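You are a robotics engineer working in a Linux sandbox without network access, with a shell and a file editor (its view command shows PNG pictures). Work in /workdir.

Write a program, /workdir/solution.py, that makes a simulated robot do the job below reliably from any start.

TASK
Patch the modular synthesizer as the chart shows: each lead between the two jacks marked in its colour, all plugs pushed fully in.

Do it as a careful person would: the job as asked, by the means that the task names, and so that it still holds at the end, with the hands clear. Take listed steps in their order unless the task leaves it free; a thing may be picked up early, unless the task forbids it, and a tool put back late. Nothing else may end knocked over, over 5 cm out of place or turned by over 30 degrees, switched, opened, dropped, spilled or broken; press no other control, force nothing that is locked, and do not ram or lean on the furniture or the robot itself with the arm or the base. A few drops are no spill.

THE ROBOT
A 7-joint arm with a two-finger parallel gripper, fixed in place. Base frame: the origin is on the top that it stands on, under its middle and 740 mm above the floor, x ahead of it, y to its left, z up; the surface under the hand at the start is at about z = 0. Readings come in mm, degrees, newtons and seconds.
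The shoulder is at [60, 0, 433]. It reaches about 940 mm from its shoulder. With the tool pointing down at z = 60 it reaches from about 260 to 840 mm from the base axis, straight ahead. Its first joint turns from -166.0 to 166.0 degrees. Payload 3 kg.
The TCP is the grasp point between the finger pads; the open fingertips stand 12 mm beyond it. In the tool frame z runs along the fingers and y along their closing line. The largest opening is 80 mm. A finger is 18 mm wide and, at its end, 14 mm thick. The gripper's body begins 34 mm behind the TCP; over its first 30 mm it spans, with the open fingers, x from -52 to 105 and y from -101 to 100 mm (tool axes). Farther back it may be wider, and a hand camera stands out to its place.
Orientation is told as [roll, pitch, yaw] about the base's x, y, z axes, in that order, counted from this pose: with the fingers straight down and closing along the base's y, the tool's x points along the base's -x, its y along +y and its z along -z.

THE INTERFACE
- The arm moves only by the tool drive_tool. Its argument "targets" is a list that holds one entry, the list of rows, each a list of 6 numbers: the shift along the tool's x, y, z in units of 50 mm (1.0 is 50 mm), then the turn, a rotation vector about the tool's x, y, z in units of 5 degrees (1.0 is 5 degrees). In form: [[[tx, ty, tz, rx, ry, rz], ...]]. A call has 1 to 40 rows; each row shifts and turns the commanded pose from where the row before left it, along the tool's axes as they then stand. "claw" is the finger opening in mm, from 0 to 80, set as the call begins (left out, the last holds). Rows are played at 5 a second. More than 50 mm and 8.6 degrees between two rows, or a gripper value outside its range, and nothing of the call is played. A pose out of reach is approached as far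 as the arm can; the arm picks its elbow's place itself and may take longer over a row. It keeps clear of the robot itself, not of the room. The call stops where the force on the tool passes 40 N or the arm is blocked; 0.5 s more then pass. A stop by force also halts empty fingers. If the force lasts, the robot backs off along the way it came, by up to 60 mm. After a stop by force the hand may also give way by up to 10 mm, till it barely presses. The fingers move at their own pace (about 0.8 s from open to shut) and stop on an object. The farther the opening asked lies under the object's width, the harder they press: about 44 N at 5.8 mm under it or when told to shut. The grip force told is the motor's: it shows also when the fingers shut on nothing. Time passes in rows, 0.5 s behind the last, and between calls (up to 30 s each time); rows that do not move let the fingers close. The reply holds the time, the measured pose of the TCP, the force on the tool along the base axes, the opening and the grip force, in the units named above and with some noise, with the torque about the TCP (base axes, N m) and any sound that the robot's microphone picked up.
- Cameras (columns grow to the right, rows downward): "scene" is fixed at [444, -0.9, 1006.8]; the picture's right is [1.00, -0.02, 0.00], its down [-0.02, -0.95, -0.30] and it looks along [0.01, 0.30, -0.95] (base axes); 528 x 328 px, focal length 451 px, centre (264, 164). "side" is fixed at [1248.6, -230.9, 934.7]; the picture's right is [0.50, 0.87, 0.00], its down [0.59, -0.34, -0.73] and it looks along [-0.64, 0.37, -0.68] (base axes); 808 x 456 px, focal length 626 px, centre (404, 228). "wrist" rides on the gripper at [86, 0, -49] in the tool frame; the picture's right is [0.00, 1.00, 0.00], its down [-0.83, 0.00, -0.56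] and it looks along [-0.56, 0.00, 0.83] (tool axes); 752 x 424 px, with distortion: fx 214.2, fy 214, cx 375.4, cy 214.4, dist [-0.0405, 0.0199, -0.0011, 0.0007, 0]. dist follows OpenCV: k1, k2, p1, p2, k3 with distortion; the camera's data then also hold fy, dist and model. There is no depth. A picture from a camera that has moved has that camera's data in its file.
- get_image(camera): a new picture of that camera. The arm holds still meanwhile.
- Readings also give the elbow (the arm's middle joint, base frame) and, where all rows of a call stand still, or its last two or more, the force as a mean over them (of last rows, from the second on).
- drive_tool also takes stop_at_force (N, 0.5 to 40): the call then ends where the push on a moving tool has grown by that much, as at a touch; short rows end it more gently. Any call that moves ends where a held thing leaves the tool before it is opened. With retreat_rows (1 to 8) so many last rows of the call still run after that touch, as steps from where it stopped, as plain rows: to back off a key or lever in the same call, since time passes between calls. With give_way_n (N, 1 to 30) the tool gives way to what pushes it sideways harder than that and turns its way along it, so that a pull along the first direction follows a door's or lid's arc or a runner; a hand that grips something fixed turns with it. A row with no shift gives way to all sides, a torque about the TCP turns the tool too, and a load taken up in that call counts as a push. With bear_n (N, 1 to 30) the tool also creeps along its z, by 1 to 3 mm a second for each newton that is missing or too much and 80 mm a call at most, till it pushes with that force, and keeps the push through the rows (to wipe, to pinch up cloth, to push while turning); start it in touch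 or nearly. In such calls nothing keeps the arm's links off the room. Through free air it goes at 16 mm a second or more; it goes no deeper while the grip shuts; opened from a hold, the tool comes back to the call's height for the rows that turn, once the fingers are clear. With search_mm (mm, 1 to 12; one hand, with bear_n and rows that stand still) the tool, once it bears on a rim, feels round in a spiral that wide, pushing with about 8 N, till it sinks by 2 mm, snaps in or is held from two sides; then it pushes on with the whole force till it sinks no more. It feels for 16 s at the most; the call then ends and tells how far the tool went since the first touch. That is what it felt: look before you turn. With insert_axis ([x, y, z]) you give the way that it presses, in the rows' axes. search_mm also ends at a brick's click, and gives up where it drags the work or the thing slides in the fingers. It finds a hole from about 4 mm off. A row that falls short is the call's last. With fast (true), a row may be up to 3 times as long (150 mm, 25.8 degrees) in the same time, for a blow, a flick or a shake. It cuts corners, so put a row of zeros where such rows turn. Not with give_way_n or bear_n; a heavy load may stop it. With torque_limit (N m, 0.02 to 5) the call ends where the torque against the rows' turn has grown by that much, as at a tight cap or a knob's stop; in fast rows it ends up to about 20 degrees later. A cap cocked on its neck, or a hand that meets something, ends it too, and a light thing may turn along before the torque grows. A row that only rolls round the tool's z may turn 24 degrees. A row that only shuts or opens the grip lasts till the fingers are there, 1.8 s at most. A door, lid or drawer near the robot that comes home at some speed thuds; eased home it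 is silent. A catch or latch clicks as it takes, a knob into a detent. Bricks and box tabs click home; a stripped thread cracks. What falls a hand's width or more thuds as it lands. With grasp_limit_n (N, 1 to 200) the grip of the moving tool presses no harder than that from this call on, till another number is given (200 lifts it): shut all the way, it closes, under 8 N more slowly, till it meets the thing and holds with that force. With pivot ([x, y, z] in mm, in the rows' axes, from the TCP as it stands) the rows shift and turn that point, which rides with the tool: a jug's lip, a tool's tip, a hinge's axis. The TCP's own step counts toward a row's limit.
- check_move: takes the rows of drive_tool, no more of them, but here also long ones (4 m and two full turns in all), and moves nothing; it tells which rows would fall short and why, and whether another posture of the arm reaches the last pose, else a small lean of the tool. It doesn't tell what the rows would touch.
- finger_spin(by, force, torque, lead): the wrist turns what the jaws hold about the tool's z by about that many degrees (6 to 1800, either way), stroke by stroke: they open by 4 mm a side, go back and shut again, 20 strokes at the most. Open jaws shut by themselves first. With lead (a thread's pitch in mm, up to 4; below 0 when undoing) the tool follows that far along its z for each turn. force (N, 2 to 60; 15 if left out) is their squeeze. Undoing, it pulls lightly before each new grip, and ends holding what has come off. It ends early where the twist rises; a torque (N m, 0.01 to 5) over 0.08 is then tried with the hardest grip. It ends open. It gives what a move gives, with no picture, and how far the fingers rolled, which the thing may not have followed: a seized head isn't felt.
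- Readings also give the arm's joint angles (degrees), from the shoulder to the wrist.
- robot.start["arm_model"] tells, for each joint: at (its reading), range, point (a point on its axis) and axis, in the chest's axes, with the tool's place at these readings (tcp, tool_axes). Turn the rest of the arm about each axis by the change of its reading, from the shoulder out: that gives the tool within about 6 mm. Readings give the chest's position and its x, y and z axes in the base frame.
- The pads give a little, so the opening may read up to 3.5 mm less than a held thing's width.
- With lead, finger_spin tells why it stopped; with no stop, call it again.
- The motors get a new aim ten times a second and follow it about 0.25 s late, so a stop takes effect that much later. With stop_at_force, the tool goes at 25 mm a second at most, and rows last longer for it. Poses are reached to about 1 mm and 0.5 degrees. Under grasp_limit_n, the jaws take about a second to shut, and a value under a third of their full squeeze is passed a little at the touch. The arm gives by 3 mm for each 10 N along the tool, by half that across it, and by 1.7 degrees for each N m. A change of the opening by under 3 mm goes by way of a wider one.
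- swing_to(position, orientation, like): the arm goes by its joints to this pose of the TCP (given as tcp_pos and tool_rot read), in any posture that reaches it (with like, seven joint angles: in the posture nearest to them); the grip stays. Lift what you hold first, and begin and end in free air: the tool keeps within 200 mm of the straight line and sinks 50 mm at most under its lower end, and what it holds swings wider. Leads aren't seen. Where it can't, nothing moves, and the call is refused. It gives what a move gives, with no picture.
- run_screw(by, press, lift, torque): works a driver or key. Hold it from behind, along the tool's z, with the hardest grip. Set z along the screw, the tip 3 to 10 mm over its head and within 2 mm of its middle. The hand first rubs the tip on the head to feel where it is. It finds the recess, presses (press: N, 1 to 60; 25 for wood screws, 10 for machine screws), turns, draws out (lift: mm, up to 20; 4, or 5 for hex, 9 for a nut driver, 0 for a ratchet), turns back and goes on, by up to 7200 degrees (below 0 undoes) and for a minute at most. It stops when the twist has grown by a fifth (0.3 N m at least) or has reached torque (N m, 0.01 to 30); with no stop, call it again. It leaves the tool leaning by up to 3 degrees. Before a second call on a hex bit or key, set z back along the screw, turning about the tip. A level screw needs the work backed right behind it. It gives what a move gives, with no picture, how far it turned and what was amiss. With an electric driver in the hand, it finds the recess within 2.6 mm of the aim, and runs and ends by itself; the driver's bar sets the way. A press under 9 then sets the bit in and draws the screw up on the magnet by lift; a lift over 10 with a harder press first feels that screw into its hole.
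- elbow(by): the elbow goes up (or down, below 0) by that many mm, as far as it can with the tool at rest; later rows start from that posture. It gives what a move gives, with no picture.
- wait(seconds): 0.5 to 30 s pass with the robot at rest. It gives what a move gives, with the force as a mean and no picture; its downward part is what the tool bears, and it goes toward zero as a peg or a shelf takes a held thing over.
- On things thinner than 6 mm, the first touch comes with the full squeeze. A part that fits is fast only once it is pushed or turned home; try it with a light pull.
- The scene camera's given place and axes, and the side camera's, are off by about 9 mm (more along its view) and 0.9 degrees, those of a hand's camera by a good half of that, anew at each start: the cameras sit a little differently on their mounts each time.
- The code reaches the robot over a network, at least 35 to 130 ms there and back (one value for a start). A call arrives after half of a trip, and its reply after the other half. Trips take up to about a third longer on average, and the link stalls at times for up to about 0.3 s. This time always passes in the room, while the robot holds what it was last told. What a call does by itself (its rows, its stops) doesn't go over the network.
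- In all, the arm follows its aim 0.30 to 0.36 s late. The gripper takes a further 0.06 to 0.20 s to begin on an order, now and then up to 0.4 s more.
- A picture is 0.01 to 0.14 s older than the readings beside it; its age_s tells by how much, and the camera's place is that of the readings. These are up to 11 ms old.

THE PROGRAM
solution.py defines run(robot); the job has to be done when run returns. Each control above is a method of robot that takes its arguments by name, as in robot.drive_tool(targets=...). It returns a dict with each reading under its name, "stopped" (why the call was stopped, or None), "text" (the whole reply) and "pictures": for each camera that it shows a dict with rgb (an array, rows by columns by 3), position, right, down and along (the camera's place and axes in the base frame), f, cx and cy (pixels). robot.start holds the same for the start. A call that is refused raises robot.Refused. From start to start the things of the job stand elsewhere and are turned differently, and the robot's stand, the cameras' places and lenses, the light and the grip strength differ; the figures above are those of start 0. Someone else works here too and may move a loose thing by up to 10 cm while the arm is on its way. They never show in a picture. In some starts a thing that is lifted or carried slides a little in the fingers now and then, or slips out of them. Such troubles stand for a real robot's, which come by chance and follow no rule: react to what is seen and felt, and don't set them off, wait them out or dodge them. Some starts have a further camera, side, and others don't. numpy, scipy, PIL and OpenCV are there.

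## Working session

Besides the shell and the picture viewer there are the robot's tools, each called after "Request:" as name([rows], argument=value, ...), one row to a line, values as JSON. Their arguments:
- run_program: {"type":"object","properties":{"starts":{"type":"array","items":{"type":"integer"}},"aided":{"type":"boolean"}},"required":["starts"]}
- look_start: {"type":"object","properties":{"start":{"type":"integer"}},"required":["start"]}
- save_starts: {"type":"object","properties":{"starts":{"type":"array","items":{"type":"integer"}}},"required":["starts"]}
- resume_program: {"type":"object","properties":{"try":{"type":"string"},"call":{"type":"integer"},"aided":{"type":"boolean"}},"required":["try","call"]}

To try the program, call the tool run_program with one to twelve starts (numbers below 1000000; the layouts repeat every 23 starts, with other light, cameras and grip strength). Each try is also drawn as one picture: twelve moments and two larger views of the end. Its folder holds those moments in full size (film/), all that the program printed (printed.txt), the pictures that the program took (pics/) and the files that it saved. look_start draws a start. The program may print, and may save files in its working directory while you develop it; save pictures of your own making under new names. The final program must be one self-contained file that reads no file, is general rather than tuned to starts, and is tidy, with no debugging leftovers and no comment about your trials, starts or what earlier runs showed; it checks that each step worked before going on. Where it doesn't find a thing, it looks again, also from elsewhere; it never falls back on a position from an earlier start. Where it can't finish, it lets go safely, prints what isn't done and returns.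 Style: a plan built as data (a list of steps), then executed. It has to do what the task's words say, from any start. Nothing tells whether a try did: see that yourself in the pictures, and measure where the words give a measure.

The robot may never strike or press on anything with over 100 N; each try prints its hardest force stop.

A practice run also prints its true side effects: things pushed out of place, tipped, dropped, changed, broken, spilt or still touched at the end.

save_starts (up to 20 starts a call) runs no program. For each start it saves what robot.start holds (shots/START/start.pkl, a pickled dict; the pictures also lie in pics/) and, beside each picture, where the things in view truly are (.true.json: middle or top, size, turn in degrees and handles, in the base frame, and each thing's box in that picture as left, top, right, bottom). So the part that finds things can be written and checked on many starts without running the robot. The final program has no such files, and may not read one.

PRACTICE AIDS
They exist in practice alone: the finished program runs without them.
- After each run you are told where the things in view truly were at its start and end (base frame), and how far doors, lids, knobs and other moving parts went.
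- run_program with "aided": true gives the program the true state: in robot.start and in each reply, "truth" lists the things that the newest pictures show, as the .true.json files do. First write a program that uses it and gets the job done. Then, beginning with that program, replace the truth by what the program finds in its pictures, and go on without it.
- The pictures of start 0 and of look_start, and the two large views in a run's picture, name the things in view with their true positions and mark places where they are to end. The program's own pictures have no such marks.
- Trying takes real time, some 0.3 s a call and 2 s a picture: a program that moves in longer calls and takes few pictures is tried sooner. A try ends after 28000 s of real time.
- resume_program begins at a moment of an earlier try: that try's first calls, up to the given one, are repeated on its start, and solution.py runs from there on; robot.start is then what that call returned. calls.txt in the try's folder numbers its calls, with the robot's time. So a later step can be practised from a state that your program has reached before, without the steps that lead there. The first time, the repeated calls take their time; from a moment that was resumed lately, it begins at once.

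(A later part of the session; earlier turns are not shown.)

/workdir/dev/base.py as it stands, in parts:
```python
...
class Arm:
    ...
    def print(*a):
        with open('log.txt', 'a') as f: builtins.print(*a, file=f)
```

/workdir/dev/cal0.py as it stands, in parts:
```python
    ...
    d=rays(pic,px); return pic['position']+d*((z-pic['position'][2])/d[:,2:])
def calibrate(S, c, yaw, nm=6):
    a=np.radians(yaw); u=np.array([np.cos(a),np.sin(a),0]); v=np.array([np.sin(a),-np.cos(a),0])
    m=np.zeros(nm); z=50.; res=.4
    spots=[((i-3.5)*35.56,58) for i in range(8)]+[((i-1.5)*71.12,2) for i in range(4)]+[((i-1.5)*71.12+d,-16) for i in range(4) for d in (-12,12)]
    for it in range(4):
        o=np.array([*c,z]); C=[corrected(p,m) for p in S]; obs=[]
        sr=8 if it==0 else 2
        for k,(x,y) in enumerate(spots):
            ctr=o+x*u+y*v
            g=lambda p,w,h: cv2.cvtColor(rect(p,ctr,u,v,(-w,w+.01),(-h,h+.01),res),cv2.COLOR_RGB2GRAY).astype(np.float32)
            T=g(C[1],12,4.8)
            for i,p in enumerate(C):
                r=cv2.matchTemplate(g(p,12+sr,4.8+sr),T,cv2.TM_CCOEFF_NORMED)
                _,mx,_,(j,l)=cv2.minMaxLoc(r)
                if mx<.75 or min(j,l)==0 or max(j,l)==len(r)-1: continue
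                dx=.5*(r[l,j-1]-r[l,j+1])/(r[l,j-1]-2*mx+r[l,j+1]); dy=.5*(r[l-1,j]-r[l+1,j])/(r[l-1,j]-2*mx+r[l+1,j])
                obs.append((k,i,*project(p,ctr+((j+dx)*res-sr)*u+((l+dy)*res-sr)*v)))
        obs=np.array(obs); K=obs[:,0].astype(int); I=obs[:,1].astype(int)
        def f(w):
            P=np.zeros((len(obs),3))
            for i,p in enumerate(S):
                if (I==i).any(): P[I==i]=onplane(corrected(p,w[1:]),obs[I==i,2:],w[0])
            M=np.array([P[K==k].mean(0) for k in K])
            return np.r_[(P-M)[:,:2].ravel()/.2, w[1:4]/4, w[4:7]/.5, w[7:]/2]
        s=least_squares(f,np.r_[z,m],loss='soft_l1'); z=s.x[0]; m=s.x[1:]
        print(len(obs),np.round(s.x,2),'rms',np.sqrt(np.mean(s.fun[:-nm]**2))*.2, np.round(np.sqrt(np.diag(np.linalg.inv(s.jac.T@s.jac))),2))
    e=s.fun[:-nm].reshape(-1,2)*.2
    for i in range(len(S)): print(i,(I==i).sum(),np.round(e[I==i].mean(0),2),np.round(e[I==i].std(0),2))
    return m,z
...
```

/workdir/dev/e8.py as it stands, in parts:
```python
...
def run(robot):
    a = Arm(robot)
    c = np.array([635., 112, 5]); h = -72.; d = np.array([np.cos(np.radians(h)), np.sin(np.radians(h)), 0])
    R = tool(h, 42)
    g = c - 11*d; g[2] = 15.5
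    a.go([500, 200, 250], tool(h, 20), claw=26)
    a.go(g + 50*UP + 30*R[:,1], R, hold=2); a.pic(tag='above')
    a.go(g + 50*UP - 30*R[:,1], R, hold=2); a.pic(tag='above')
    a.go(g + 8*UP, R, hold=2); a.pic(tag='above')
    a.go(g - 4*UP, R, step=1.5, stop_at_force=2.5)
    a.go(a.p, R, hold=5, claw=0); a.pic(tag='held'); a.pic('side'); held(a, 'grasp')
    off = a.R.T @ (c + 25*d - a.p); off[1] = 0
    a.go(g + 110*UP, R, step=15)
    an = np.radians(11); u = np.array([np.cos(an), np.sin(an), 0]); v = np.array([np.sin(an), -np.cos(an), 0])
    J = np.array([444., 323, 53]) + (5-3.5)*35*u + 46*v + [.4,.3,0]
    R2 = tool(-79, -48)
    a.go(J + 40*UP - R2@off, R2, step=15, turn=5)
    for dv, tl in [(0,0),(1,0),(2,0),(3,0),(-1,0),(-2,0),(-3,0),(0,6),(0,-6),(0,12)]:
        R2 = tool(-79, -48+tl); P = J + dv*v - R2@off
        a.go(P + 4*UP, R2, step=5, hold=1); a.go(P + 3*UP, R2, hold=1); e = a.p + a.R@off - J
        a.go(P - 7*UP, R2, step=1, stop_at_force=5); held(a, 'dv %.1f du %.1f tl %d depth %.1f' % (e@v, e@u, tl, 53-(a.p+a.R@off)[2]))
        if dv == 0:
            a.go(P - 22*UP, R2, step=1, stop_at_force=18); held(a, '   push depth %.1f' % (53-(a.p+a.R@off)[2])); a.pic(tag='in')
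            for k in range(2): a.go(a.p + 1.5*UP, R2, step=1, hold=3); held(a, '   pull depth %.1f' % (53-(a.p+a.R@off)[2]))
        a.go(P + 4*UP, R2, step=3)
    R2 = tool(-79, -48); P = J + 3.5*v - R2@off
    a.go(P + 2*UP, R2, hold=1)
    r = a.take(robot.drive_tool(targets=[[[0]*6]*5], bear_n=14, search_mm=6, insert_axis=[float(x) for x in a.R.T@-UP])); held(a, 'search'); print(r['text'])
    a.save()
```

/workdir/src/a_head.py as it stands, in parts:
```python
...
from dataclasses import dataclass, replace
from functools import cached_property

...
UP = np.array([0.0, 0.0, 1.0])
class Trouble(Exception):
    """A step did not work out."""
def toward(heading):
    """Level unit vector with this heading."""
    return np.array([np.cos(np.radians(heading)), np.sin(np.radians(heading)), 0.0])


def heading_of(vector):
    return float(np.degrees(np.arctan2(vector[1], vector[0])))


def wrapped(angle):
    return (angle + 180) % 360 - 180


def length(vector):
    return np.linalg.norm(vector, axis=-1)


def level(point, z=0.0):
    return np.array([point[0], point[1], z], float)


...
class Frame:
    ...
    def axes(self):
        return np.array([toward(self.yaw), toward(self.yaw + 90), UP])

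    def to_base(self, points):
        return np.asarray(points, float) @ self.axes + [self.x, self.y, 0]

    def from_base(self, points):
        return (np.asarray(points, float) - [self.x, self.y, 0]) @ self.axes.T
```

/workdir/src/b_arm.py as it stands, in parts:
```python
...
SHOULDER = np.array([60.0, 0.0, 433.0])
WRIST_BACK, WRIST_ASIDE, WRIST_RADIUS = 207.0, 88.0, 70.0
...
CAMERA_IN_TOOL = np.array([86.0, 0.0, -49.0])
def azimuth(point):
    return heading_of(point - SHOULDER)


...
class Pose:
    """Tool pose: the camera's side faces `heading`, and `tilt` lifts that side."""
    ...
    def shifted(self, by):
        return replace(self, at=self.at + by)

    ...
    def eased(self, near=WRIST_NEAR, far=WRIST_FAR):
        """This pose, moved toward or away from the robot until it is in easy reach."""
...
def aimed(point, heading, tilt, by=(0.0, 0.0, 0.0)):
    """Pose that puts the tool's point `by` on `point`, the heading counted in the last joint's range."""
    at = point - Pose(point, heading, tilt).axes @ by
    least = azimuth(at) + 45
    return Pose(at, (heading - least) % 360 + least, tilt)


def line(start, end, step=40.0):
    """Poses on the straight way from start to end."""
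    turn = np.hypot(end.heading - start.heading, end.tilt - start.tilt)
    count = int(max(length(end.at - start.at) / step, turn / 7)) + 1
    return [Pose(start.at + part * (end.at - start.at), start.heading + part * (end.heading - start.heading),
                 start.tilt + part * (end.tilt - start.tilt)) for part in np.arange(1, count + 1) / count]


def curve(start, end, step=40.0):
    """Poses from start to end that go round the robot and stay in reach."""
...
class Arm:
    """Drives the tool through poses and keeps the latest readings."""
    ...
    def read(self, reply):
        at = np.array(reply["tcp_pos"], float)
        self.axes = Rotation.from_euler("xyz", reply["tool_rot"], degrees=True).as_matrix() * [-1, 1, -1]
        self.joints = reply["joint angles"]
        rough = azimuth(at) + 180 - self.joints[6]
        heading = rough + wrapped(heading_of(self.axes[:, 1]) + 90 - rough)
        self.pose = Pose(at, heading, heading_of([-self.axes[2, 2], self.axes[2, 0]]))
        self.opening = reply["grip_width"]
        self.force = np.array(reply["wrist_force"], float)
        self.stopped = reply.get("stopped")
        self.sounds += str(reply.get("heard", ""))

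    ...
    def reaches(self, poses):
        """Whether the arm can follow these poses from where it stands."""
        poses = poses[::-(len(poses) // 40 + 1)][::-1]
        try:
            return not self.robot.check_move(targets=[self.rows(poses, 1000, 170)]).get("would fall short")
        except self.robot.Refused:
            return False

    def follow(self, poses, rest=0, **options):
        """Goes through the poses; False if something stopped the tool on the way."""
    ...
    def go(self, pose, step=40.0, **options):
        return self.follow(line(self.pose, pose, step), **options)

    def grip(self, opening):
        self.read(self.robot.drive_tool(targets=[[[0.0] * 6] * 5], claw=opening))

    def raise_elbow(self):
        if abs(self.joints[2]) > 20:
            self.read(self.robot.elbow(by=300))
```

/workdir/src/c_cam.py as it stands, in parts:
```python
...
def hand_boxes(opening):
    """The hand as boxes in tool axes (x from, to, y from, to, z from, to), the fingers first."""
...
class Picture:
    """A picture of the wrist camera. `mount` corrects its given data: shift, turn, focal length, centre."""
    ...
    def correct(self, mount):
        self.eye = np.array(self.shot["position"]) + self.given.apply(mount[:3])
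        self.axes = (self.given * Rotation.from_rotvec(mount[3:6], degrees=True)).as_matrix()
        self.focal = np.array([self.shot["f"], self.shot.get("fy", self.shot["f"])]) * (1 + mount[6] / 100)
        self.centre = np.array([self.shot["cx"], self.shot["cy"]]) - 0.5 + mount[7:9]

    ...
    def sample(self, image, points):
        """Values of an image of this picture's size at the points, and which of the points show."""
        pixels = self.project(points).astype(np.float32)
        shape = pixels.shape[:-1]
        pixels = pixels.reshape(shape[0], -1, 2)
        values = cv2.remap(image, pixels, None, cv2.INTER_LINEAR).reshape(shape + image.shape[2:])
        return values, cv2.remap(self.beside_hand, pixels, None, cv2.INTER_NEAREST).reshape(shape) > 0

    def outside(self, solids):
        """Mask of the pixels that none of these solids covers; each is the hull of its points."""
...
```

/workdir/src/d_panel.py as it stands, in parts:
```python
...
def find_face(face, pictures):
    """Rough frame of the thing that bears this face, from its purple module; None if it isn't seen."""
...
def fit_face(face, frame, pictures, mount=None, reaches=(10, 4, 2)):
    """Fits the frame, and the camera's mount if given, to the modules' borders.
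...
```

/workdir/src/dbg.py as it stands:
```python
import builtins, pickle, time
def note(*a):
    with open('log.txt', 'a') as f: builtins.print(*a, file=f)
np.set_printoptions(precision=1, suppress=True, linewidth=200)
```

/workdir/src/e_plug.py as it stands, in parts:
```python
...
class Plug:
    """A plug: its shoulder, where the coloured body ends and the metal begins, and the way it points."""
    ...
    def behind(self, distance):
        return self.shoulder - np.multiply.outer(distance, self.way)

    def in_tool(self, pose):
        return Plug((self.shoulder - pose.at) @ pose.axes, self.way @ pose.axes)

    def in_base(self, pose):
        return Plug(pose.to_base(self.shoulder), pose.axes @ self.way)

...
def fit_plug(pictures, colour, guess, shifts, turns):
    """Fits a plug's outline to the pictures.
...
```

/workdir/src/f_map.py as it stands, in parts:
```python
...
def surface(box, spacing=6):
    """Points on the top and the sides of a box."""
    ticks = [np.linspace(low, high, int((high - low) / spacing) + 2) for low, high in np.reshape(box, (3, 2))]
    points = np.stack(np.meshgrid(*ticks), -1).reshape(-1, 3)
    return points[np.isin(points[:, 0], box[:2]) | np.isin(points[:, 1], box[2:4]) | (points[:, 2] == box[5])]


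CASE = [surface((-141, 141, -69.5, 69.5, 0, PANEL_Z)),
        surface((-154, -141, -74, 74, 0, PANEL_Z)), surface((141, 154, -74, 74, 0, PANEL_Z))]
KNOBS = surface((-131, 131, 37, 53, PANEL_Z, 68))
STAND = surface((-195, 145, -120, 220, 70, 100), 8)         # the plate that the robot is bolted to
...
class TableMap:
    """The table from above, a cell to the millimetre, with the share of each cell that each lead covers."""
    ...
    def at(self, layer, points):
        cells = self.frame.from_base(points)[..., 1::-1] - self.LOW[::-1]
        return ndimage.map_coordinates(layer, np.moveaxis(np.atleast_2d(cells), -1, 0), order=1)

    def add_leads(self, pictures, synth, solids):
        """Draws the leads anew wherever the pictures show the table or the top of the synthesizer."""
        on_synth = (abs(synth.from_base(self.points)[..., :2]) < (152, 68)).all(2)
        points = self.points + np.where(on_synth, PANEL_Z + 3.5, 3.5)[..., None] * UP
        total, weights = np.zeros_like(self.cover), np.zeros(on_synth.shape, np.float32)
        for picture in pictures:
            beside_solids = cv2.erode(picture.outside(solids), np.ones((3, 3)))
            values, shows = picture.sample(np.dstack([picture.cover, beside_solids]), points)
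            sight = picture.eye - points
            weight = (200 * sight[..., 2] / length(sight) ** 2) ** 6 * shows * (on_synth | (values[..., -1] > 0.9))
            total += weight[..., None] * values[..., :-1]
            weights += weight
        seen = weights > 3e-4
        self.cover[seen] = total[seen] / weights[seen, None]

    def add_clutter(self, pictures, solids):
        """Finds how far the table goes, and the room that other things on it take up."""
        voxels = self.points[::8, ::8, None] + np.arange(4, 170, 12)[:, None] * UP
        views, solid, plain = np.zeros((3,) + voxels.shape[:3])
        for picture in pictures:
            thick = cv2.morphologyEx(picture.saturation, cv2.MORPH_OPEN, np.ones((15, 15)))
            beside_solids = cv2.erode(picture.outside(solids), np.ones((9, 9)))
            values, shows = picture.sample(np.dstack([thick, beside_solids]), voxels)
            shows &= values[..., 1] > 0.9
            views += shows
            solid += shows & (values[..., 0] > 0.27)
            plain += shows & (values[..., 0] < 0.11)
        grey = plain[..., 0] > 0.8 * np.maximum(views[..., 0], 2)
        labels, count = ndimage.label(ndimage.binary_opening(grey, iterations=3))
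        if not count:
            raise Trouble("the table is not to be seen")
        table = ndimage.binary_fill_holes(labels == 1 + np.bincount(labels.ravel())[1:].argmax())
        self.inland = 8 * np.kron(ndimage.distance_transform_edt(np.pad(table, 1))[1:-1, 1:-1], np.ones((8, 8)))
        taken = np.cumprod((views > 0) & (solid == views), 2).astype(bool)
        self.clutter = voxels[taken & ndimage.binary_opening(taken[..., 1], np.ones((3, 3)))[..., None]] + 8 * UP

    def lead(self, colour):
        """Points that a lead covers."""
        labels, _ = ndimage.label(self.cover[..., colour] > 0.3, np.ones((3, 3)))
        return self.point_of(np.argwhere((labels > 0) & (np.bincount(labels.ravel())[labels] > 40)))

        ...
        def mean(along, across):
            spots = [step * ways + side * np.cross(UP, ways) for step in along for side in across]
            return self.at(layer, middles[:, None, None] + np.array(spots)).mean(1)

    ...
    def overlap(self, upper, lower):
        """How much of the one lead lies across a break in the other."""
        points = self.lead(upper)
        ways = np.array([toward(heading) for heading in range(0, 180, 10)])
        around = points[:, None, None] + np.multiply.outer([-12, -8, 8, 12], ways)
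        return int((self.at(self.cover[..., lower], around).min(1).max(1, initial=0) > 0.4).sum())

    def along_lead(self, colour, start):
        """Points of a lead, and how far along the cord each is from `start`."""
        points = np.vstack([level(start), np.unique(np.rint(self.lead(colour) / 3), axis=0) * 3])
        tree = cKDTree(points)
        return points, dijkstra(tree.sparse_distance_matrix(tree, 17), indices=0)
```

View /workdir/v/a.png

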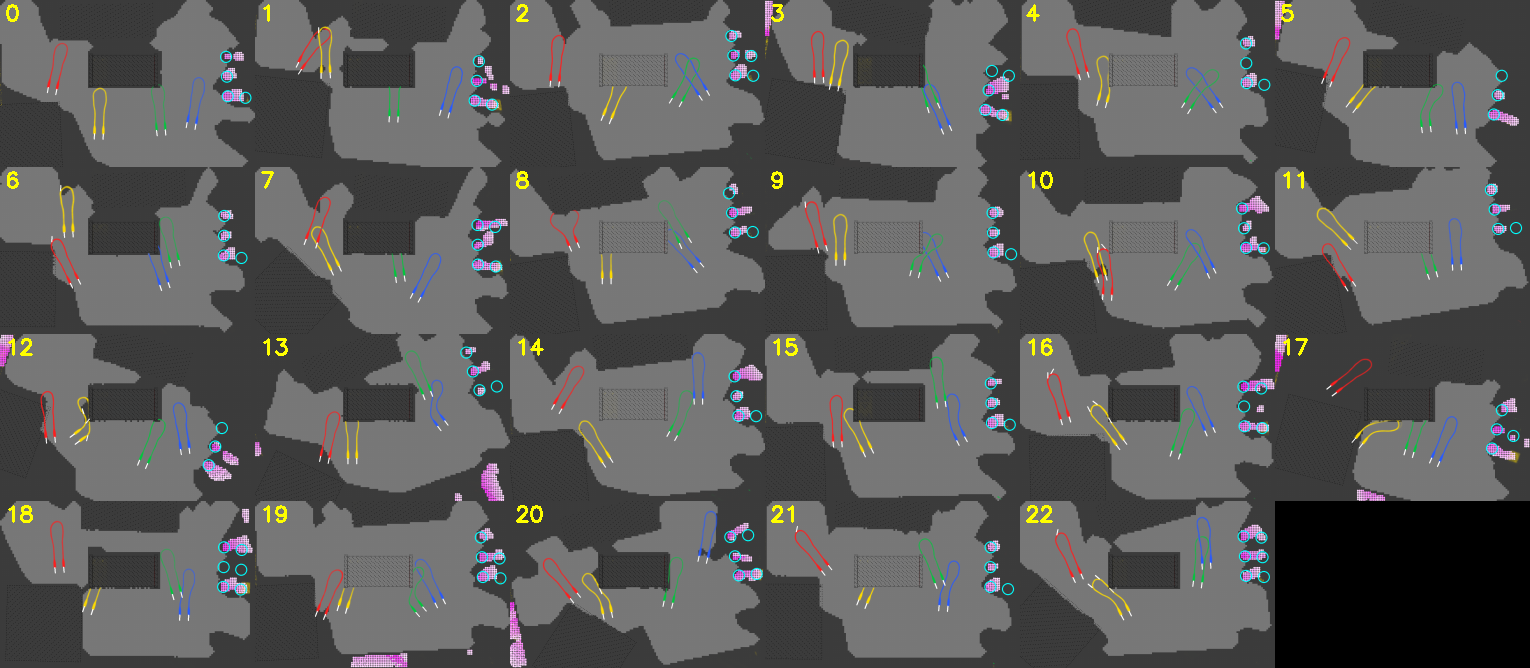

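```bash
cd /workdir; python3 - <<'E'
s=open('/workdir/src/f_map.py').read()
s=s.replace('np.ones((15, 15))','np.ones((11, 11))').replace('values[..., 0] > 0.27','values[..., 0] > 0.18')
s=s.replace('''        taken = np.cumprod((views > 0) & (solid == views), 2).astype(bool)
''','''        behind_edge = table.astype(np.uint8)
        behind_edge[len(table) // 2:] = 1
        cv2.fillConvexPoly(behind_edge, cv2.convexHull(cv2.findNonZero(behind_edge)), 1)
        taken = np.cumprod((views > 0) & (solid == views), 2) * cv2.erode(behind_edge, np.ones((7, 7)))[..., None] > 0
''')
s=s.replace('''BOARD =''','''POST = surface((-180, -110, 135, 205, 100, 700), 20)
STANDING_PLUG = np.vstack([surface((-4, 4, -4, 4, 0, 25), 8), surface((-2, 2, -2, 2, 25, 35), 8)])
BOARD =''')
open('/workdir/src/f_map.py','w').write(s)
E
cat > src/g_room.py <<'E'
def lack(amount, wanted):
    return np.maximum(wanted - amount, 0)


class Bench:
    """What is known of the workplace, and what follows from it for the hand."""

    def __init__(self, synth):
        self.synth, self.chart = synth, None
        self.table = TableMap(synth)
        self.plugged = {}           # jack: colour
        self.update()

    def update(self):
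        self.solids = [self.synth.to_base(part) for part in CASE] + [STAND]
        if self.chart:
            self.solids.append(self.chart.to_base(BOARD))
        plugs = [self.jack(jack) + STANDING_PLUG for jack in self.plugged]
        self.cloud = np.vstack(self.solids + plugs + [self.synth.to_base(KNOBS), POST, self.table.clutter])
        self.footprints = cKDTree(self.cloud[:, :2])

    def jack(self, jack):
        return PANEL.to_base(self.synth, JACKS[jack])

    @property
    def front(self):
        return self.synth.yaw - 90

    def off_case(self, points):
        """Distance of points from the case, seen from above."""
        return length(np.maximum(abs(self.synth.from_base(points)[..., :2]) - (154, 71), 0))

    def floor(self, point):
        return PANEL_Z if self.off_case(point) == 0 else 0.0

    def shows(self, picture, points):
        """Whether the picture shows all these points on the table or on the panel."""
        solids = self.solids[len(CASE):] if points[0, 2] > PANEL_Z else self.solids
        return np.all(picture.sample(picture.outside(solids), points))

    def clearance(self, pose, opening):
        """Least distance of the hand from anything but the table and the loose leads."""
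        points = (self.cloud - pose.at) @ pose.axes
        wrist = length(self.cloud - pose.wrist).min() - WRIST_RADIUS
        points = points[(abs(points - (30, 0, -140)) < (110, 130, 180)).all(1)]
        boxes = hand_boxes(opening)[:, None]
        gaps = np.maximum(boxes[..., ::2] - points, points - boxes[..., 1::2])
        return (length(np.maximum(gaps, 0)) + np.minimum(gaps.max(2), 0)).min(initial=min(wrist, 28))

    def is_clear(self, poses, opening, margin):
        return all(self.clearance(pose, opening) > margin for pose in poses)

    def raised_clear(self, pose, opening, margin):
        """This pose, lifted until the hand has room."""
        while self.clearance(pose, opening) < margin and pose.at[2] < 500:
            pose = pose.shifted(5 * UP)
        return pose

    def caught_under_case(self, colour, start):
        """Where the cord that leads from `start` first goes under the case; None if it doesn't."""
        points, distances = self.table.along_lead(colour, start)
        gaps = self.off_case(points)
        touching = (gaps > 0) & (gaps < 7)
        if not touching.any():
            return None
        return points[touching][np.minimum(distances, 1000 + length(points - start))[touching].argmin()]

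    def other_leads(self, colour):
        loose = [other for other in range(len(COLOURS)) if other != colour]
        return cKDTree(np.vstack([self.table.lead(other)[::5] for other in loose] + [SHOULDER]))

    def under_fingers(self, pose, opening, point, heading):
        """Area of the leads that the open fingers would come down on, but for the piece they are to take."""
        x, y = np.meshgrid(np.arange(-11, 13), np.arange(-opening / 2 - 15, opening / 2 + 15.5))
        spots = level(pose.at) + np.outer(x, toward(pose.heading)) + np.outer(y, toward(pose.heading + 90))
        spots = spots[abs((spots - point) @ toward(heading + 90)) > 8.5]
        return sum((self.table.at(self.table.cover[..., colour], spots) > 0.5).sum() for colour in range(len(COLOURS)))

    def awkwardness(self, spots, colour):
        """How badly these places on the table suit for picking a plug up from them; 0 is best."""
        radius = length((spots - SHOULDER)[..., :2])
        return (lack(self.footprints.query(spots[..., :2])[0], 150) + lack(self.other_leads(colour).query(spots)[0], 60)
                + 2 * lack(self.table.at(self.table.inland, spots), 80) + lack(radius, 340) + lack(660, radius)
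                + lack(-self.synth.from_base(spots)[..., 1], 150))


E
cat > src/h_job.py <<'E'
# ---------------------------------------------------------------- the job

LEAN = 44.0             # a plug is picked up with the tool leaning so, and stands upright when it leans the other way
HOLD_BEHIND = 20.5      # how far behind its shoulder a plug is held for plugging in
TETHER = 290.0          # distance of a lead's plugs at which its cord is still slack
HOIST_Z = 580.0         # height at which a lead hangs clear of everything


@dataclass(frozen=True, eq=False)
class Grasp:
    """A way to take hold of a lead, by a plug or, if that is None, by the cord."""
    pose: Pose
    opening: float
    plug: Plug = None


def fingertips_at(point, floor, heading, tilt):
    """Pose over the point in which the fingertips touch the floor."""
    height = 12 * np.cos(np.radians(tilt)) + 9 * abs(np.sin(np.radians(tilt))) + 0.3
    return aimed(level(point, floor + height), heading, tilt)


class Patcher:
    def __init__(self, robot):
        self.robot, self.arm = robot, Arm(robot)
        self.mount = np.zeros(9)
        self.bench = None
        self.chart = {}             # colour: its two jacks
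        self.pictures = []          # the latest pictures of the table
        self.laid_out = set()       # leads that have been lifted clear of the others
        self.holding = None

    # ---- getting about

    def way_to(self, goal, opening, height=0.0, step=40.0):
        """Poses that lead up, over and down to the goal, clear of everything; None if there are none."""
        start = self.arm.pose
        margin = min(20, *(self.bench.clearance(pose, opening) for pose in (start, goal))) - 3
        for z in [z for z in (height, 130, 190, 260, 330, 400) if z >= height]:
            over = [pose if pose.at[2] >= z else replace(pose, at=level(pose.at, z)).eased() for pose in (start, goal)]
            poses = curve(start, over[0], step) + curve(*over, step) + curve(over[1], goal, step)
            if self.bench.is_clear(poses, opening, margin):
                return poses
        return None

    def can_reach(self, opening, goal, *further):
        poses = self.way_to(goal, opening)
        return poses is not None and self.arm.reaches(poses + list(further))

    def travel(self, goal, opening=None, height=0.0):
        """Goes to the goal; with an opening given, the hand is empty."""
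        options = {} if opening is None else dict(claw=opening)
        poses = self.way_to(goal, max(opening or 0, self.arm.opening), height, 25 if opening is None else 40)
        if poses is None or not self.arm.reaches(poses):
            raise Trouble("there is no clear way to a pose")
        if not self.arm.follow(poses, rest=1, **options):
            raise Trouble(f"the hand was stopped on its way ({self.arm.stopped})")

    # ---- looking

    def snap(self):
        reply = self.robot.get_image(camera="wrist")
        keep(self, reply)  #D
        return Picture(reply["pictures"]["wrist"], self.arm.opening, self.mount)

    def look_from(self, eye, heading=None, tilt=28.0):
        """Takes a picture from near this place; by default the camera looks down."""
        opening = None if self.holding else 80
        pose = aimed(eye, azimuth(eye) + 180 if heading is None else heading, tilt, CAMERA_IN_TOOL).eased()
        self.travel(self.bench.raised_clear(pose, 80, 25).eased(), opening, 170)
        return self.snap()

    def looks(self, views):
        """Pictures from those of these views that can be reached; each is given in the synthesizer's frame."""
        pictures, synth = [], self.bench.synth
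        for eye, heading, tilt in views:
            try:
                pictures.append(self.look_from(synth.to_base(eye), heading and synth.yaw + heading, tilt))
            except Trouble as trouble:
                note('view skipped', eye, trouble)  #D
                continue
        if not pictures:
            raise Trouble("no view can be reached")
        return pictures

    def sweep(self):
        """Looks round from high up until the synthesizer shows."""
        self.arm.follow(curve(self.arm.pose, Pose(level(self.arm.pose.at, 400), self.arm.pose.heading, 0).eased()))
        for angle in sorted((25, -40), key=lambda angle: abs(angle - azimuth(self.arm.pose.at))) + [0, -75, 60, 100, -110]:
            self.arm.follow(curve(self.arm.pose, aimed(level(SHOULDER, 400) + 400 * toward(angle), angle + 180, 20)), rest=1)
            pictures = [self.snap()]
            synth = find_face(PANEL, pictures)
            if synth:
                synth, _, agreeing = fit_face(PANEL, synth, pictures, reaches=(12, 6))
                note('sweep', angle, synth, agreeing)  #D
                if agreeing > 30:
                    return synth
        raise Trouble("the synthesizer is not to be seen")

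    def find_synth(self):
        self.bench = Bench(self.sweep())

    def find_chart(self):
        for aside in (0, 120, -120):
            pictures = self.looks([((aside, -110, 340), -90, -28)])
            chart = find_face(DRAWING, pictures)
            if chart:
                self.bench.chart, _, agreeing = fit_face(DRAWING, chart, pictures, reaches=(12, 6))
                self.bench.update()
                note('chart', self.bench.chart, agreeing)  #D
                if agreeing > 25:
                    self.pictures = pictures
                    return
        raise Trouble("the chart is not to be seen")

    def calibrate(self):
        """Measures the panel and the camera's mount together, from views all round."""
        pictures = []
        for height in (210, 250):
            pictures += self.looks([((0, -150, height), -90, -10), ((20, -40, height), -5, 30),
                                    ((0, -40, height + 100), -100, 25), ((-20, -40, height), -185, 30)])
            synth, mount, agreeing = fit_face(PANEL, self.bench.synth, pictures, self.mount, (14, 8, 4, 2))
            note('calibrate', synth, mount, agreeing)  #D
            if agreeing > 35:
                self.bench.synth, self.mount = synth, mount
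                self.bench.update()
                return
        raise Trouble("the panel could not be measured")

    def read_chart(self):
        pictures = self.pictures
        for aside in (80, -80, 0):
            pictures[0].correct(self.mount)
            self.bench.chart, _, _ = fit_face(DRAWING, self.bench.chart, pictures)
            self.bench.update()
            dot = np.array([(x, y) for x in (-2, 0, 2) for y in (-2, 0, 2)])
            cover, shows = pictures[0].sample(pictures[0].cover, DRAWING.to_base(self.bench.chart, JACKS[:, None] + dot))
            marks = (cover * shows[..., None]).mean(1)
            note('marks', self.bench.chart, marks.max(1).round(2).tolist())  #D
            chart = {colour: np.flatnonzero(marked > 0.5).tolist() for colour, marked in enumerate(marks.T)}
            if all(len(jacks) == 2 for jacks in chart.values()):
                self.chart = chart
                return
            pictures = [self.look_from(self.bench.chart.to_base((aside, -290, 300)), self.bench.chart.yaw - 90, -25)]
        raise Trouble("the chart could not be read")

    def check_synth(self, pictures):
        """Follows the synthesizer if it has moved; False if the pictures don't show where it is."""
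        bench = self.bench
        synth, _, agreeing = fit_face(PANEL, bench.synth, pictures, reaches=(6, 2))
        if agreeing * len(pictures) < 20:
            synth, _, agreeing = fit_face(PANEL, find_face(PANEL, pictures) or bench.synth, pictures)
        moved = length(PANEL.to_base(synth, JACKS) - PANEL.to_base(bench.synth, JACKS)).max()
        note('  synth moved %.1f agree %.0f' % (moved, agreeing * len(pictures)))  #D
        if agreeing * len(pictures) < 20:
            return False
        if moved > 1:
            bench.synth = synth
            bench.update()
        return True

    def survey(self):
        eyes = [(-240, -110, 310), (-230, 60, 360), (230, 60, 360), (300, -150, 330), (0, -210, 330)]
        self.pictures = self.looks([(eye, None, 25) for eye in eyes])
        self.check_synth(self.pictures)
        self.bench.table = TableMap(self.bench.synth)
        self.bench.table.add_leads(self.pictures, self.bench.synth, self.bench.solids)
        self.bench.table.add_clutter(self.pictures, self.bench.solids)
        self.bench.update()

    def measure_plug(self, pictures, colour, guess):
        plug, match = fit_plug(pictures, colour, guess, np.diag([3, 3, 1.5]), [10 * UP, 5 * toward(guess.heading + 90)])
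        return plug if match > 0.79 else None

    def loose_plugs(self, colour):
        plugs = []
        for rough in self.bench.table.plugs(colour):
            guess = Plug(level(rough.shoulder, self.bench.floor(rough.behind(12)) + BODY_RADIUS), rough.way)
            pictures = [picture for picture in self.pictures if self.bench.shows(picture, guess.behind([2, 22]))]
            pictures.sort(key=lambda picture: length(picture.eye - guess.shoulder))
            plugs.append(pictures and self.measure_plug(pictures[:2], colour, guess))
        return [plug for plug in plugs if plug and all(length(plug.shoulder - self.bench.jack(jack)) > 12
                                                       for jack in self.bench.plugged)]

    def open_jacks(self, colour):
        return [jack for jack in self.chart[colour] if jack not in self.bench.plugged]

    def find_plugs(self, colour, near):
        """The lead's loose plugs: looks near a place first, and over the whole table if that fails."""
        wanted, bench = len(self.open_jacks(colour)), self.bench
        if near is not None:
            aside = 55 * toward(azimuth(near) + 90)
            self.pictures = self.looks([(bench.synth.from_base(level(near, 300) + side * aside), None, 32) for side in (-1, 1)])
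            self.check_synth(self.pictures)
            bench.table.cover[..., colour] = 0
            bench.table.add_leads(self.pictures, bench.synth, bench.solids)
            plugs = self.loose_plugs(colour)
            if len(plugs) >= wanted:
                return plugs[:wanted]
        note('  full survey')  #D
        self.survey()
        return self.loose_plugs(colour)[:wanted]

    # ---- taking hold

    def is_open(self, grasp, point, heading, litter=6):
        """Whether the hand can come down to this grasp."""
        above = [grasp.pose.shifted(rise * UP) for rise in (0, 25, 50, 80)]
        return (self.bench.under_fingers(grasp.pose, grasp.opening, point, heading) <= litter
                and self.bench.is_clear(above, grasp.opening, 4) and self.can_reach(grasp.opening, *above[::-1]))

    def leaning_grasp(self, plug):
        """The grasp from which this plug can be plugged in, if there is one."""
        point = plug.behind(HOLD_BEHIND)
        if abs(plug.pitch) < 16 and point[2] - self.bench.floor(point) < 11:
            for lean in np.minimum(np.array([LEAN, LEAN - 4]) + plug.pitch, LEAN + 1):
                grasp = Grasp(fingertips_at(point, point[2] - BODY_RADIUS, plug.heading, lean), 19, plug)
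                if self.is_open(grasp, point, plug.heading):
                    return grasp
        return None

    def any_grasp(self, places, litter=6):
        """The firmest grasp at any of these places, each a point, a heading and a plug or None."""
        for skew in (0, 20, -20, 35, -35, 48, -48):
            cos, sin = np.cos(np.radians(skew)), abs(np.sin(np.radians(skew)))
            for point, heading, plug in places:
                opening = ((2 * BODY_RADIUS if plug else 2 * CORD_RADIUS) + 19 * sin) / cos + 9
                for tilt in (0, 18, 35, -12):
                    for flip in (0, 180):
                        pose = fingertips_at(point, self.bench.floor(point), heading + skew + flip, tilt)
                        if self.is_open(Grasp(pose, opening, plug), point, heading, litter):
                            note('  grasp', 'plug' if plug else 'cord', point, 'skew', skew, 'tilt', tilt, 'flip', flip)  #D
                            return Grasp(pose, opening, plug)
        return None

    def plug_grasp(self, plugs, litter=6):
        return self.any_grasp([(plug.behind(back), plug.heading, plug) for back in (15, 7, 22) for plug in plugs], litter)

    def close_look(self, colour, grasp):
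        """The plug as two near pictures show it."""
        pictures = []
        for side in (1, -1):
            pose = grasp.pose.shifted(70 * UP + 40 * side * grasp.pose.axes[:, 1])
            self.travel(self.bench.raised_clear(pose.eased(215, 705), 50, 10), 50, 0 if pictures else 150)
            pictures.append(self.snap())
        plug = self.measure_plug(pictures, colour, grasp.plug)
        if plug is None:
            raise Trouble("the plug is no longer where it was")
        compare(self, colour, plug, 'close')  #D
        return plug

    def take(self, grasp):
        """Comes down till the fingertips touch, and shuts the fingers."""
        arm = self.arm
        self.travel(grasp.pose.shifted(80 * UP), grasp.opening)
        if not arm.go(grasp.pose.shifted(16 * UP), 20) or not arm.go(grasp.pose.shifted(5 * UP), 3, stop_at_force=4):
            raise Trouble("the hand met something above the lead")
        raised = grasp.pose.at[2] - fingertips_at(grasp.pose.at, self.bench.floor(grasp.pose.at), 0, grasp.pose.tilt).at[2]
        arm.go(grasp.pose.shifted((0 if raised > 2 else -4) * UP), 1.5, stop_at_force=2.5)
        arm.grip(0)
        note('  taken at', arm.pose.at - grasp.pose.at, 'z %.1f' % arm.pose.at[2], 'width', arm.opening)  #D
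        if not (5 < arm.opening < 11 if grasp.plug else 0.4 < arm.opening < 11):
            raise Trouble("the fingers missed the lead")
        self.holding = grasp

    def release(self):
        self.arm.grip(22)
        self.holding = None
        self.arm.go(self.arm.pose.shifted(45 * UP), 20)

    # ---- putting a lead where its plugs can be picked up

    def set_down(self):
        """Lowers what is held till it or the fingers touch the table, and lets go."""
        pose = self.arm.pose
        self.arm.go(replace(pose, at=fingertips_at(pose.at, 1, 0, pose.tilt).at), 3, stop_at_force=2.5)
        self.release()

    def move_plug(self, colour, grasp, jack, anchor):
        """Puts a plug down in the open before a jack, its cord staying slack toward `anchor`."""
        bench, target = self.bench, level(self.bench.jack(jack))
        spots = bench.table.points[::15, ::15].reshape(-1, 3)
        costs = (bench.awkwardness(spots, colour) + 0.2 * length(spots - target)
                 + 2 * lack(TETHER, length(spots - level(anchor))))
        spot = spots[costs.argmin()]
        flip = 180 * (grasp.plug.way @ toward(grasp.pose.heading) < 0)
        if not self.holding:
            self.take(grasp)
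        note('  move plug to', bench.synth.from_base(spot), 'cost %.0f' % costs.min())  #D
        for turn in (0, -35, 35, -70, 70):
            pose = aimed(spot + 35 * UP, heading_of(spot - target) + flip + turn, grasp.pose.tilt)
            if bench.clearance(pose.shifted(-20 * UP), 22) > 5 and self.can_reach(10, pose):
                self.travel(pose, height=110)
                self.set_down()
                return (spot + level(anchor)) / 2
        raise Trouble("there is no room to put the plug down")

    def best_track(self, colour):
        """The arc on the table along which a hanging lead is best laid out."""
        bench, part = self.bench, np.linspace(-0.5, 0.5, 21)
        arcs = np.array([np.cumsum([toward(heading + bend * step) for step in part], 0) * (CORD_LENGTH + 20) / 20
                         for heading in range(0, 360, 20) for bend in (-260, -200, -130, -60, 60, 130, 200, 260)])
        middles = bench.synth.to_base([(x, y, 0) for x in range(-150, 251, 25) for y in range(-300, -159, 20)])
        tracks = (middles[:, None, None] + arcs - (arcs[:, :1] + arcs[:, -1:]) / 2).reshape(-1, len(part), 3)
        jacks = level(np.mean([bench.jack(jack) for jack in self.chart[colour]], 0))
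        some = tracks[:, 2:-2:2]
        costs = (1.5 * bench.awkwardness(tracks[:, 0], colour) + bench.awkwardness(tracks[:, -1], colour)
                 + 0.2 * lack(200, length(tracks[:, ::20] - jacks)).sum(1)
                 + (4 * lack(bench.table.at(bench.table.inland, some), 60) + 4 * lack(bench.off_case(some), 70)
                    + 2 * lack(bench.other_leads(colour).query(some, distance_upper_bound=30)[0], 30)
                    + lack(length((some - SHOULDER)[..., :2]), 330)).mean(1))
        note('  track', bench.synth.from_base(tracks[costs.argmin()][::10])[:, :2].round().tolist(), 'cost %.0f' % costs.min())  #D
        return tracks[costs.argmin()]

    def pull_from_under_case(self, exit_point):
        """Draws the held cord straight up at the case's edge, which frees it without dragging the case."""
        arm, bench = self.arm, self.bench
        inside = bench.synth.to_base(np.clip(bench.synth.from_base(exit_point), (-150, -67, 0), (150, 67, 0)))
        foot = exit_point + 14 * (exit_point - inside) / length(exit_point - inside)
        heights = np.arange(max(length(level(arm.pose.at) - exit_point), 30), 480, 5.0)
        outward = azimuth(foot)
        for heading, tilt in ((arm.pose.heading, arm.pose.tilt), (outward + 180, 35), (outward - 20, -30)):
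            pull = [aimed(level(foot, z), heading, tilt) for z in heights]
            if all(215 < pose.stretch < 705 for pose in pull):
                break
        pull = [pose.eased(215, 705) for pose in pull if bench.clearance(pose, 10) > 4]
        over = [bench.raised_clear(pose, 10, 3) for pose in line(arm.pose.shifted(8 * UP), pull[0], 8)]
        note('  pull at', bench.synth.from_base(foot), 'from z', pull[0].at[2], heading, tilt)  #D
        if not arm.follow(over + pull, stop_at_force=25):
            raise Trouble(f"the cord did not come out from under the case ({arm.stopped})")

    def lay_out(self, colour, grasp):
        """Lifts a whole lead clear and lays it out in the open."""
        arm, bench = self.arm, self.bench
        track = self.best_track(colour)
        exit_point = bench.caught_under_case(colour, grasp.pose.at)
        middle = bench.table.lead(colour).mean(0)
        self.take(grasp)
        if exit_point is None:
            arm.go(arm.pose.shifted(80 * UP), 20)
            self.travel(bench.raised_clear(replace(arm.pose, at=level(middle, 300)).eased(), 10, 20))
        else:
            self.pull_from_under_case(exit_point)
        self.travel(Pose(level(arm.pose.at, HOIST_Z), arm.pose.heading, 0).eased())
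        film(self)  #D
        flip = 180 * (grasp.plug is not None and grasp.plug.way @ toward(grasp.pose.heading) < 0)
        heights = np.linspace(CORD_LENGTH + 60, 45, len(track))
        for turn in (0, -30, 30, -60, 60, -90, 90):
            last = aimed(level(track[-1], heights[-1]), heading_of(track[-1] - track[-2]) + flip + turn, 0)
            poses = [replace(last, at=level(point, z)).eased(225) for point, z in zip(track, heights)]
            top = replace(last, at=level(track[0], HOIST_Z)).eased()
            if bench.is_clear(poses + [last.shifted(-32 * UP)], 22, 5) and self.can_reach(10, top, *poses):
                self.travel(top)
                arm.go(poses[0].shifted(30 * UP), 20, rest=5)
                film(self)  #D
                if not arm.follow(poses):
                    raise Trouble(f"the lead could not be laid out ({arm.stopped})")
                self.set_down()
                self.laid_out.add(colour)
                return (track[0] + track[-1]) / 2
        raise Trouble("there is no room to lay the lead out")

    # ---- plugging in

    def plug_in_hand(self, colour, held):
        """Looks at the panel and at how the plug sits in the fingers now."""
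        picture = self.snap()
        pose = self.arm.pose
        guess, across = held.in_base(pose), pose.axes[:, 1]
        plug, match = fit_plug([picture], colour, guess, [4 * guess.way, 0.3 * across], [3 * np.cross(guess.way, across)])
        note('  in hand: match %.2f' % match, 'tip moved', (plug.behind(-15) - guess.behind(-15)) @ np.array([guess.way, across]).T)  #D
        compare(self, colour, plug, 'held')  #D
        if match < 0.7 or self.arm.opening < 5:
            raise Trouble("the plug has shifted in the fingers")
        return plug.in_tool(pose), picture

    def over_jack(self, jack, held, heading, depth, ahead=0.0, aside=0.0):
        """Pose that holds the plug upright with its tip so deep in the jack; `ahead` swings the tip forward."""
        tilt = -heading_of(held.way[::-2]) + np.degrees(ahead / (HOLD_BEHIND + TIP_LENGTH))
        point = self.bench.jack(jack) + (HOLD_BEHIND + TIP_LENGTH - depth) * UP + aside * toward(heading + 90)
        return aimed(point, heading, tilt, held.behind(HOLD_BEHIND))

    def side_for(self, jack, held):
        """The heading from which the hand gets at this jack."""
        for turn in (0, 12, -12, 22, -22, 32, 42, 52, 62, -40):
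            seated = self.over_jack(jack, held, self.bench.front + turn, TIP_LENGTH)
            poses = [seated.shifted(22 * UP - 50 * seated.axes[:, 2]), seated.shifted(22 * UP), seated.shifted(-4 * UP),
                     seated.shifted(-50 * seated.axes[:, 2])]
            if self.bench.clearance(seated, 14) > 1 and self.can_reach(10, *poses):
                note('  side', turn, 'clear %.1f' % self.bench.clearance(seated, 14))  #D
                return seated.heading
        raise Trouble("the hand cannot get at the jack")

    def depth(self, held):
        return PANEL_Z - self.arm.pose.to_base(held.behind(-TIP_LENGTH))[2]

    def feel_for_hole(self, jack, held, heading):
        """Sets the tip down at the jack and, if need be, round it, until it sinks in."""
        arm = self.arm
        tries = [(1.8 * row + 0.9 * (column % 2), 1.5 * column) for row in range(-4, 5) for column in (0, -1, 1)]
        for ahead, aside in sorted(tries, key=lambda spot: np.hypot(spot[0], 2 * spot[1]))[:17]:
            above = self.over_jack(jack, held, heading, -3, ahead, aside)
            for _ in range(3):
                if not arm.go(above, 4, rest=1, stop_at_force=8):
                    raise Trouble("something is in the way over the jack")
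                if abs(arm.pose.at - above.at)[:2].max() < 0.6:
                    break
            e = arm.pose.at - above.at  #D
            arm.go(arm.pose.shifted(-12 * UP), 1, stop_at_force=7)
            note('  peck %.1f %.1f' % (ahead, aside), e, 'depth %.1f' % self.depth(held))  #D
            if self.depth(held) > 4:
                return
            arm.go(arm.pose.shifted((self.depth(held) + 3) * UP))
        raise Trouble("the tip did not find the hole")

    def push_home(self, held):
        """Pushes the plug in; where it binds, rocks it a little about its tip."""
        arm, tip = self.arm, held.behind(-TIP_LENGTH / 2)
        arm.sounds = ""
        for rock in (0, 0, 3, -6, 9, -12):
            if rock:
                arm.go(aimed(arm.pose.to_base(tip), arm.pose.heading, arm.pose.tilt + rock, tip), 1, stop_at_force=6)
            arm.go(arm.pose.shifted((self.depth(held) - TIP_LENGTH - 7) * UP), 1, stop_at_force=18)
            note('  push rock', rock, 'depth %.1f' % self.depth(held), arm.sounds, arm.force)  #D
            if "snap" in arm.sounds or self.depth(held) > TIP_LENGTH - 0.3:
                return

    def insert(self, colour, grasp, jack):
        """Picks a plug up and plugs it into the jack."""
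        arm, bench = self.arm, self.bench
        grasp = self.leaning_grasp(self.close_look(colour, grasp))
        if grasp is None:
            raise Trouble("the plug cannot be picked up as it lies")
        self.take(grasp)
        held = grasp.plug.in_tool(arm.pose)
        held = Plug(held.shoulder * (1, 0, 1), held.way * (1, 0, 1) / length(held.way[::2]))
        arm.go(arm.pose.shifted(50 * UP), 15)
        before = aimed(bench.jack(jack) + 30 * toward(bench.front) + 90 * UP, bench.front, -15)
        self.travel(bench.raised_clear(before.eased(), 10, 15), height=130)
        held, picture = self.plug_in_hand(colour, held)
        if not self.check_synth([picture]):
            raise Trouble("the synthesizer is not where it was")
        heading = self.side_for(jack, held)
        above = self.over_jack(jack, held, heading, -7)
        self.travel(above.shifted(-50 * above.axes[:, 2]))
        arm.go(above.shifted(-10 * above.axes[:, 2]), 15)
        held, _ = self.plug_in_hand(colour, held)
        self.feel_for_hole(jack, held, heading)
        self.push_home(held)
        film(self)  #D
        arm.grip(15)
        self.holding = None
        arm.go(arm.pose.shifted(-50 * arm.pose.axes[:, 2]), 12)
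        bench.plugged[jack] = colour
        bench.update()
        plug, match = fit_plug([self.snap()], colour, Plug(bench.jack(jack), -UP), [5 * UP, 0.5 * arm.pose.axes[:, 1]], [])
        note('  SEATED? gap %.1f match %.2f' % (plug.shoulder[2] - PANEL_Z, match))  #D
        compare(self, colour, Plug(bench.jack(jack), -UP), 'in')  #D

    def is_tangled(self, colour):
        points = self.bench.table.lead(colour)
        return colour not in self.laid_out and len(points) > 0 and (
            self.bench.caught_under_case(colour, points[0]) is not None
            or any(self.bench.table.overlap(other, colour) > 1 for other in self.chart if other != colour))

    def advance(self, colour, plugs):
        """Takes a lead one step nearer to being plugged in. Returns where to look for it next."""
        bench, jacks = self.bench, self.open_jacks(colour)
        plugs.sort(key=lambda plug: bench.synth.from_base(plug.shoulder)[0])
        cord = [(point, heading, None) for point, heading in bench.table.cord(colour) if bench.off_case(point) > 0]
        if len(jacks) == 1:
            grasp = plugs and self.leaning_grasp(plugs[0])
            if grasp:
                return self.insert(colour, grasp, jacks[0])
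            grasp = self.plug_grasp(plugs) or self.plug_grasp(plugs, 1000)
            if grasp:
                return self.move_plug(colour, grasp, jacks[0], bench.jack(sum(self.chart[colour]) - jacks[0]))
            raise Trouble("the loose plug cannot be taken")
        if len(plugs) == 2 and not self.is_tangled(colour):
            grasps = [self.leaning_grasp(plug) for plug in plugs]
            reach = [length(level(plugs[1 - first].shoulder - bench.jack(jacks[first]))) for first in (0, 1)]
            note('  leaning', [bool(g) for g in grasps], 'reach', np.array(reach))  #D
            for first in np.argsort(reach):
                other = plugs[1 - first]
                if all(grasps) and reach[first] < TETHER - 30 and bench.awkwardness(other.shoulder[None], colour) < 80:
                    self.insert(colour, grasps[first], jacks[first])
                    return other.shoulder
                near = length(plugs[first].shoulder - bench.jack(jacks[first]) - 180 * toward(bench.front)) < TETHER + 60
                grasp = grasps[first] and near and self.plug_grasp([other])
                if grasp:
                    return self.move_plug(colour, grasp, jacks[first], plugs[first].shoulder)
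        grasp = self.plug_grasp(plugs) or self.any_grasp(cord) or self.plug_grasp(plugs, 1000)
        if grasp:
            return self.lay_out(colour, grasp)
        raise Trouble("the lead cannot be taken anywhere")

    def let_go(self):
        """Frees the hand after a trouble."""
        self.arm.grip(22)
        self.holding = None
        self.arm.go(self.arm.pose.shifted(40 * UP), 20)

    def patch(self, colour):
        """Plugs in both ends of a lead."""
        points = self.bench.table.lead(colour)
        near = np.median(points, 0) if len(points) else None
        for _ in range(8):
            if not self.open_jacks(colour):
                return
            try:
                self.arm.raise_elbow()
                plugs = self.find_plugs(colour, near)
                note(COLOURS[colour], 'jacks', self.open_jacks(colour), [(self.bench.synth.from_base(p.shoulder).round().tolist(), round(wrapped(p.heading - self.bench.front)), round(p.pitch)) for p in plugs], clock(self))  #D
                draw(self, plugs)  #D
                near = self.advance(colour, plugs)
            except Trouble as trouble:
                note('  TROUBLE', trouble, self.arm.joints, clock(self)); film(self)  #D
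                self.let_go()
        if self.open_jacks(colour):
            raise Trouble(f"the {COLOURS[colour]} lead is not plugged in")

    def order(self):
        """The leads, upper ones before those under them, and otherwise from the robot outward."""
        def cost(colours):
            return sum(under[first, later] + 0.5 * (distance[first] > distance[later])
                       for first, later in combinations(colours, 2))

        under = {(lower, upper): self.bench.table.overlap(upper, lower) for lower, upper in permutations(self.chart, 2)}
        distance = {colour: min(length(self.bench.jack(jack)) for jack in jacks) for colour, jacks in self.chart.items()}
        return min(permutations(self.chart), key=cost)


def run(robot):
    patcher = Patcher(robot)
    for step in (patcher.find_synth, patcher.find_chart, patcher.calibrate, patcher.read_chart, patcher.survey):
        step()
    for colour in patcher.order():
        try:
            patcher.patch(colour)
        except Trouble as trouble:
            print(trouble)
    patcher.looks([((-60, -220, 170), -90, -25), ((60, -220, 170), -90, -25)])
    finish(patcher)  #D
E
sed -i 's/^from functools import cached_property/from functools import cached_property\nfrom itertools import combinations, permutations/' src/a_head.py
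cat >> src/dbg.py <<'E'
KEPT=[]; TRUTH=[]; NF=[0]
def keep(s, reply):
    TRUTH[:] = reply.get('truth') or []
def clock(s): return 't=%.0f' % s.arm.clock
def film(s):
    if TRUTH and 'side' in s.robot.start['pictures']: s.robot.get_image(camera='side')
def compare(s, colour, plug, tag):
    T=[t for t in TRUTH if t['name']==COLOURS[colour]+' plug']
    if not T: return
    t=min(T,key=lambda t:length(t['centre']-plug.behind(10)))
    note('    [%s] est-true'%tag, plug.behind(10)-t['centre'], 'tilt est %.1f true'%(90+plug.pitch), t['tilt'])
def draw(s, plugs):
    M=s.bench.table; RGB=np.array([[0,220,255],[255,90,40],[30,30,255],[60,200,0]])
    im=np.ascontiguousarray(np.where(M.inland[::2,::2,None]>0,120,60)*(1-M.cover[::2,::2].sum(2,keepdims=True).clip(0,1))+M.cover[::2,::2]@RGB)
    px=lambda p: tuple(((M.frame.from_base(p)[:2]-M.LOW)/2).astype(int))
    for p in s.bench.cloud[::7]: cv2.circle(im,px(p),0,(0,0,0),-1)
    for q in plugs: cv2.line(im,px(q.shoulder),px(q.behind(-20)),(255,255,255),2)
    NF[0]+=1; cv2.imwrite('map%02d.png'%NF[0],im[::-1].clip(0,255).astype(np.uint8))
def finish(s):
    film(s); pickle.dump(dict(mount=s.mount,synth=(s.bench.synth.x,s.bench.synth.y,s.bench.synth.yaw)),open('state.pkl','wb')); note('END',clock(s),'cpu %.0f'%time.process_time())
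E
sed -i 's/^        self.opening = reply\["grip_width"\]/&\n        self.clock = reply["clock"]  #D/' src/b_arm.py
cat > dev/build.sh <<'E'
#!/bin/bash
cd /workdir
if [ "$1" = final ]; then cat src/[a-z]_*.py | grep -v '#D$' > solution.py; else cat src/[a-z]_*.py src/dbg.py > solution.py; fi
python3 -m py_compile solution.py && wc -l solution.py
E
chmod +x dev/build.sh; dev/build.sh
```

```text
1303 solution.py
```

Request:
run_program(starts=[0], aided=true)

```text
start 0: the program ran to its end; ended at 1456 s after 991 calls; force stops 0; side effects: none; picture: runs/016_start0/film.png
truly, at the start (base frame, mm): yellow patch lead middle [326.0, 193.0, 2.0]; yellow plug middle [298.0, 80.0, 5.0], turned 176.0 degrees; yellow plug middle [338.0, 77.0, 5.0], turned 176.0 degrees; blue patch lead middle [770.0, 220.0, 2.0]; blue plug middle [723.0, 112.0, 5.0], turned 167.0 degrees; blue plug middle [762.0, 103.0, 5.0], turned 167.0 degrees; red patch lead middle [149.0, 405.0, 2.0]; red plug middle [99.0, 298.0, 5.0], turned 165.0 degrees; red plug middle [138.0, 288.0, 5.0], turned 165.0 degrees; green patch lead middle [595.0, 198.0, 2.0]; green plug middle [580.0, 82.0, 5.0], turned -178.0 degrees; green plug middle [620.0, 83.0, 5.0], turned -178.0 degrees
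truly, at the end (base frame, mm): yellow patch lead middle [321.0, 234.0, 39.0]; yellow plug middle [312.0, 310.0, 63.0], turned -100.0 degrees; yellow plug middle [401.0, 101.0, 5.0], turned -116.0 degrees; blue patch lead middle [458.0, 275.0, 54.0]; blue plug middle [452.0, 299.0, 63.0], turned 162.0 degrees; blue plug middle [331.0, 263.0, 25.0], turned 24.0 degrees; red patch lead middle [558.0, 222.0, 25.0]; red plug middle [528.0, 182.0, 8.0], turned -149.0 degrees; red plug middle [612.0, 135.0, 5.0], turned 36.0 degrees; green patch lead middle [508.0, 206.0, 50.0]; green plug middle [566.0, 142.0, 5.0], turned 93.0 degrees; green plug middle [576.0, 302.0, 60.0], turned 93.0 degrees; modular synthesizer middle [438.0, 346.0, 34.0], turned -5.0 degrees; patch chart middle [375.0, 599.0, 133.0], turned -1.0 degrees; orange block middle [910.0, 212.0, 30.0], turned 5.0 degrees; teal block middle [910.0, 302.0, 45.0], turned -1.0 degrees
the yellow lead is not plugged in
the blue lead is not plugged in
the red lead is not plugged in
the green lead is not plugged in
```

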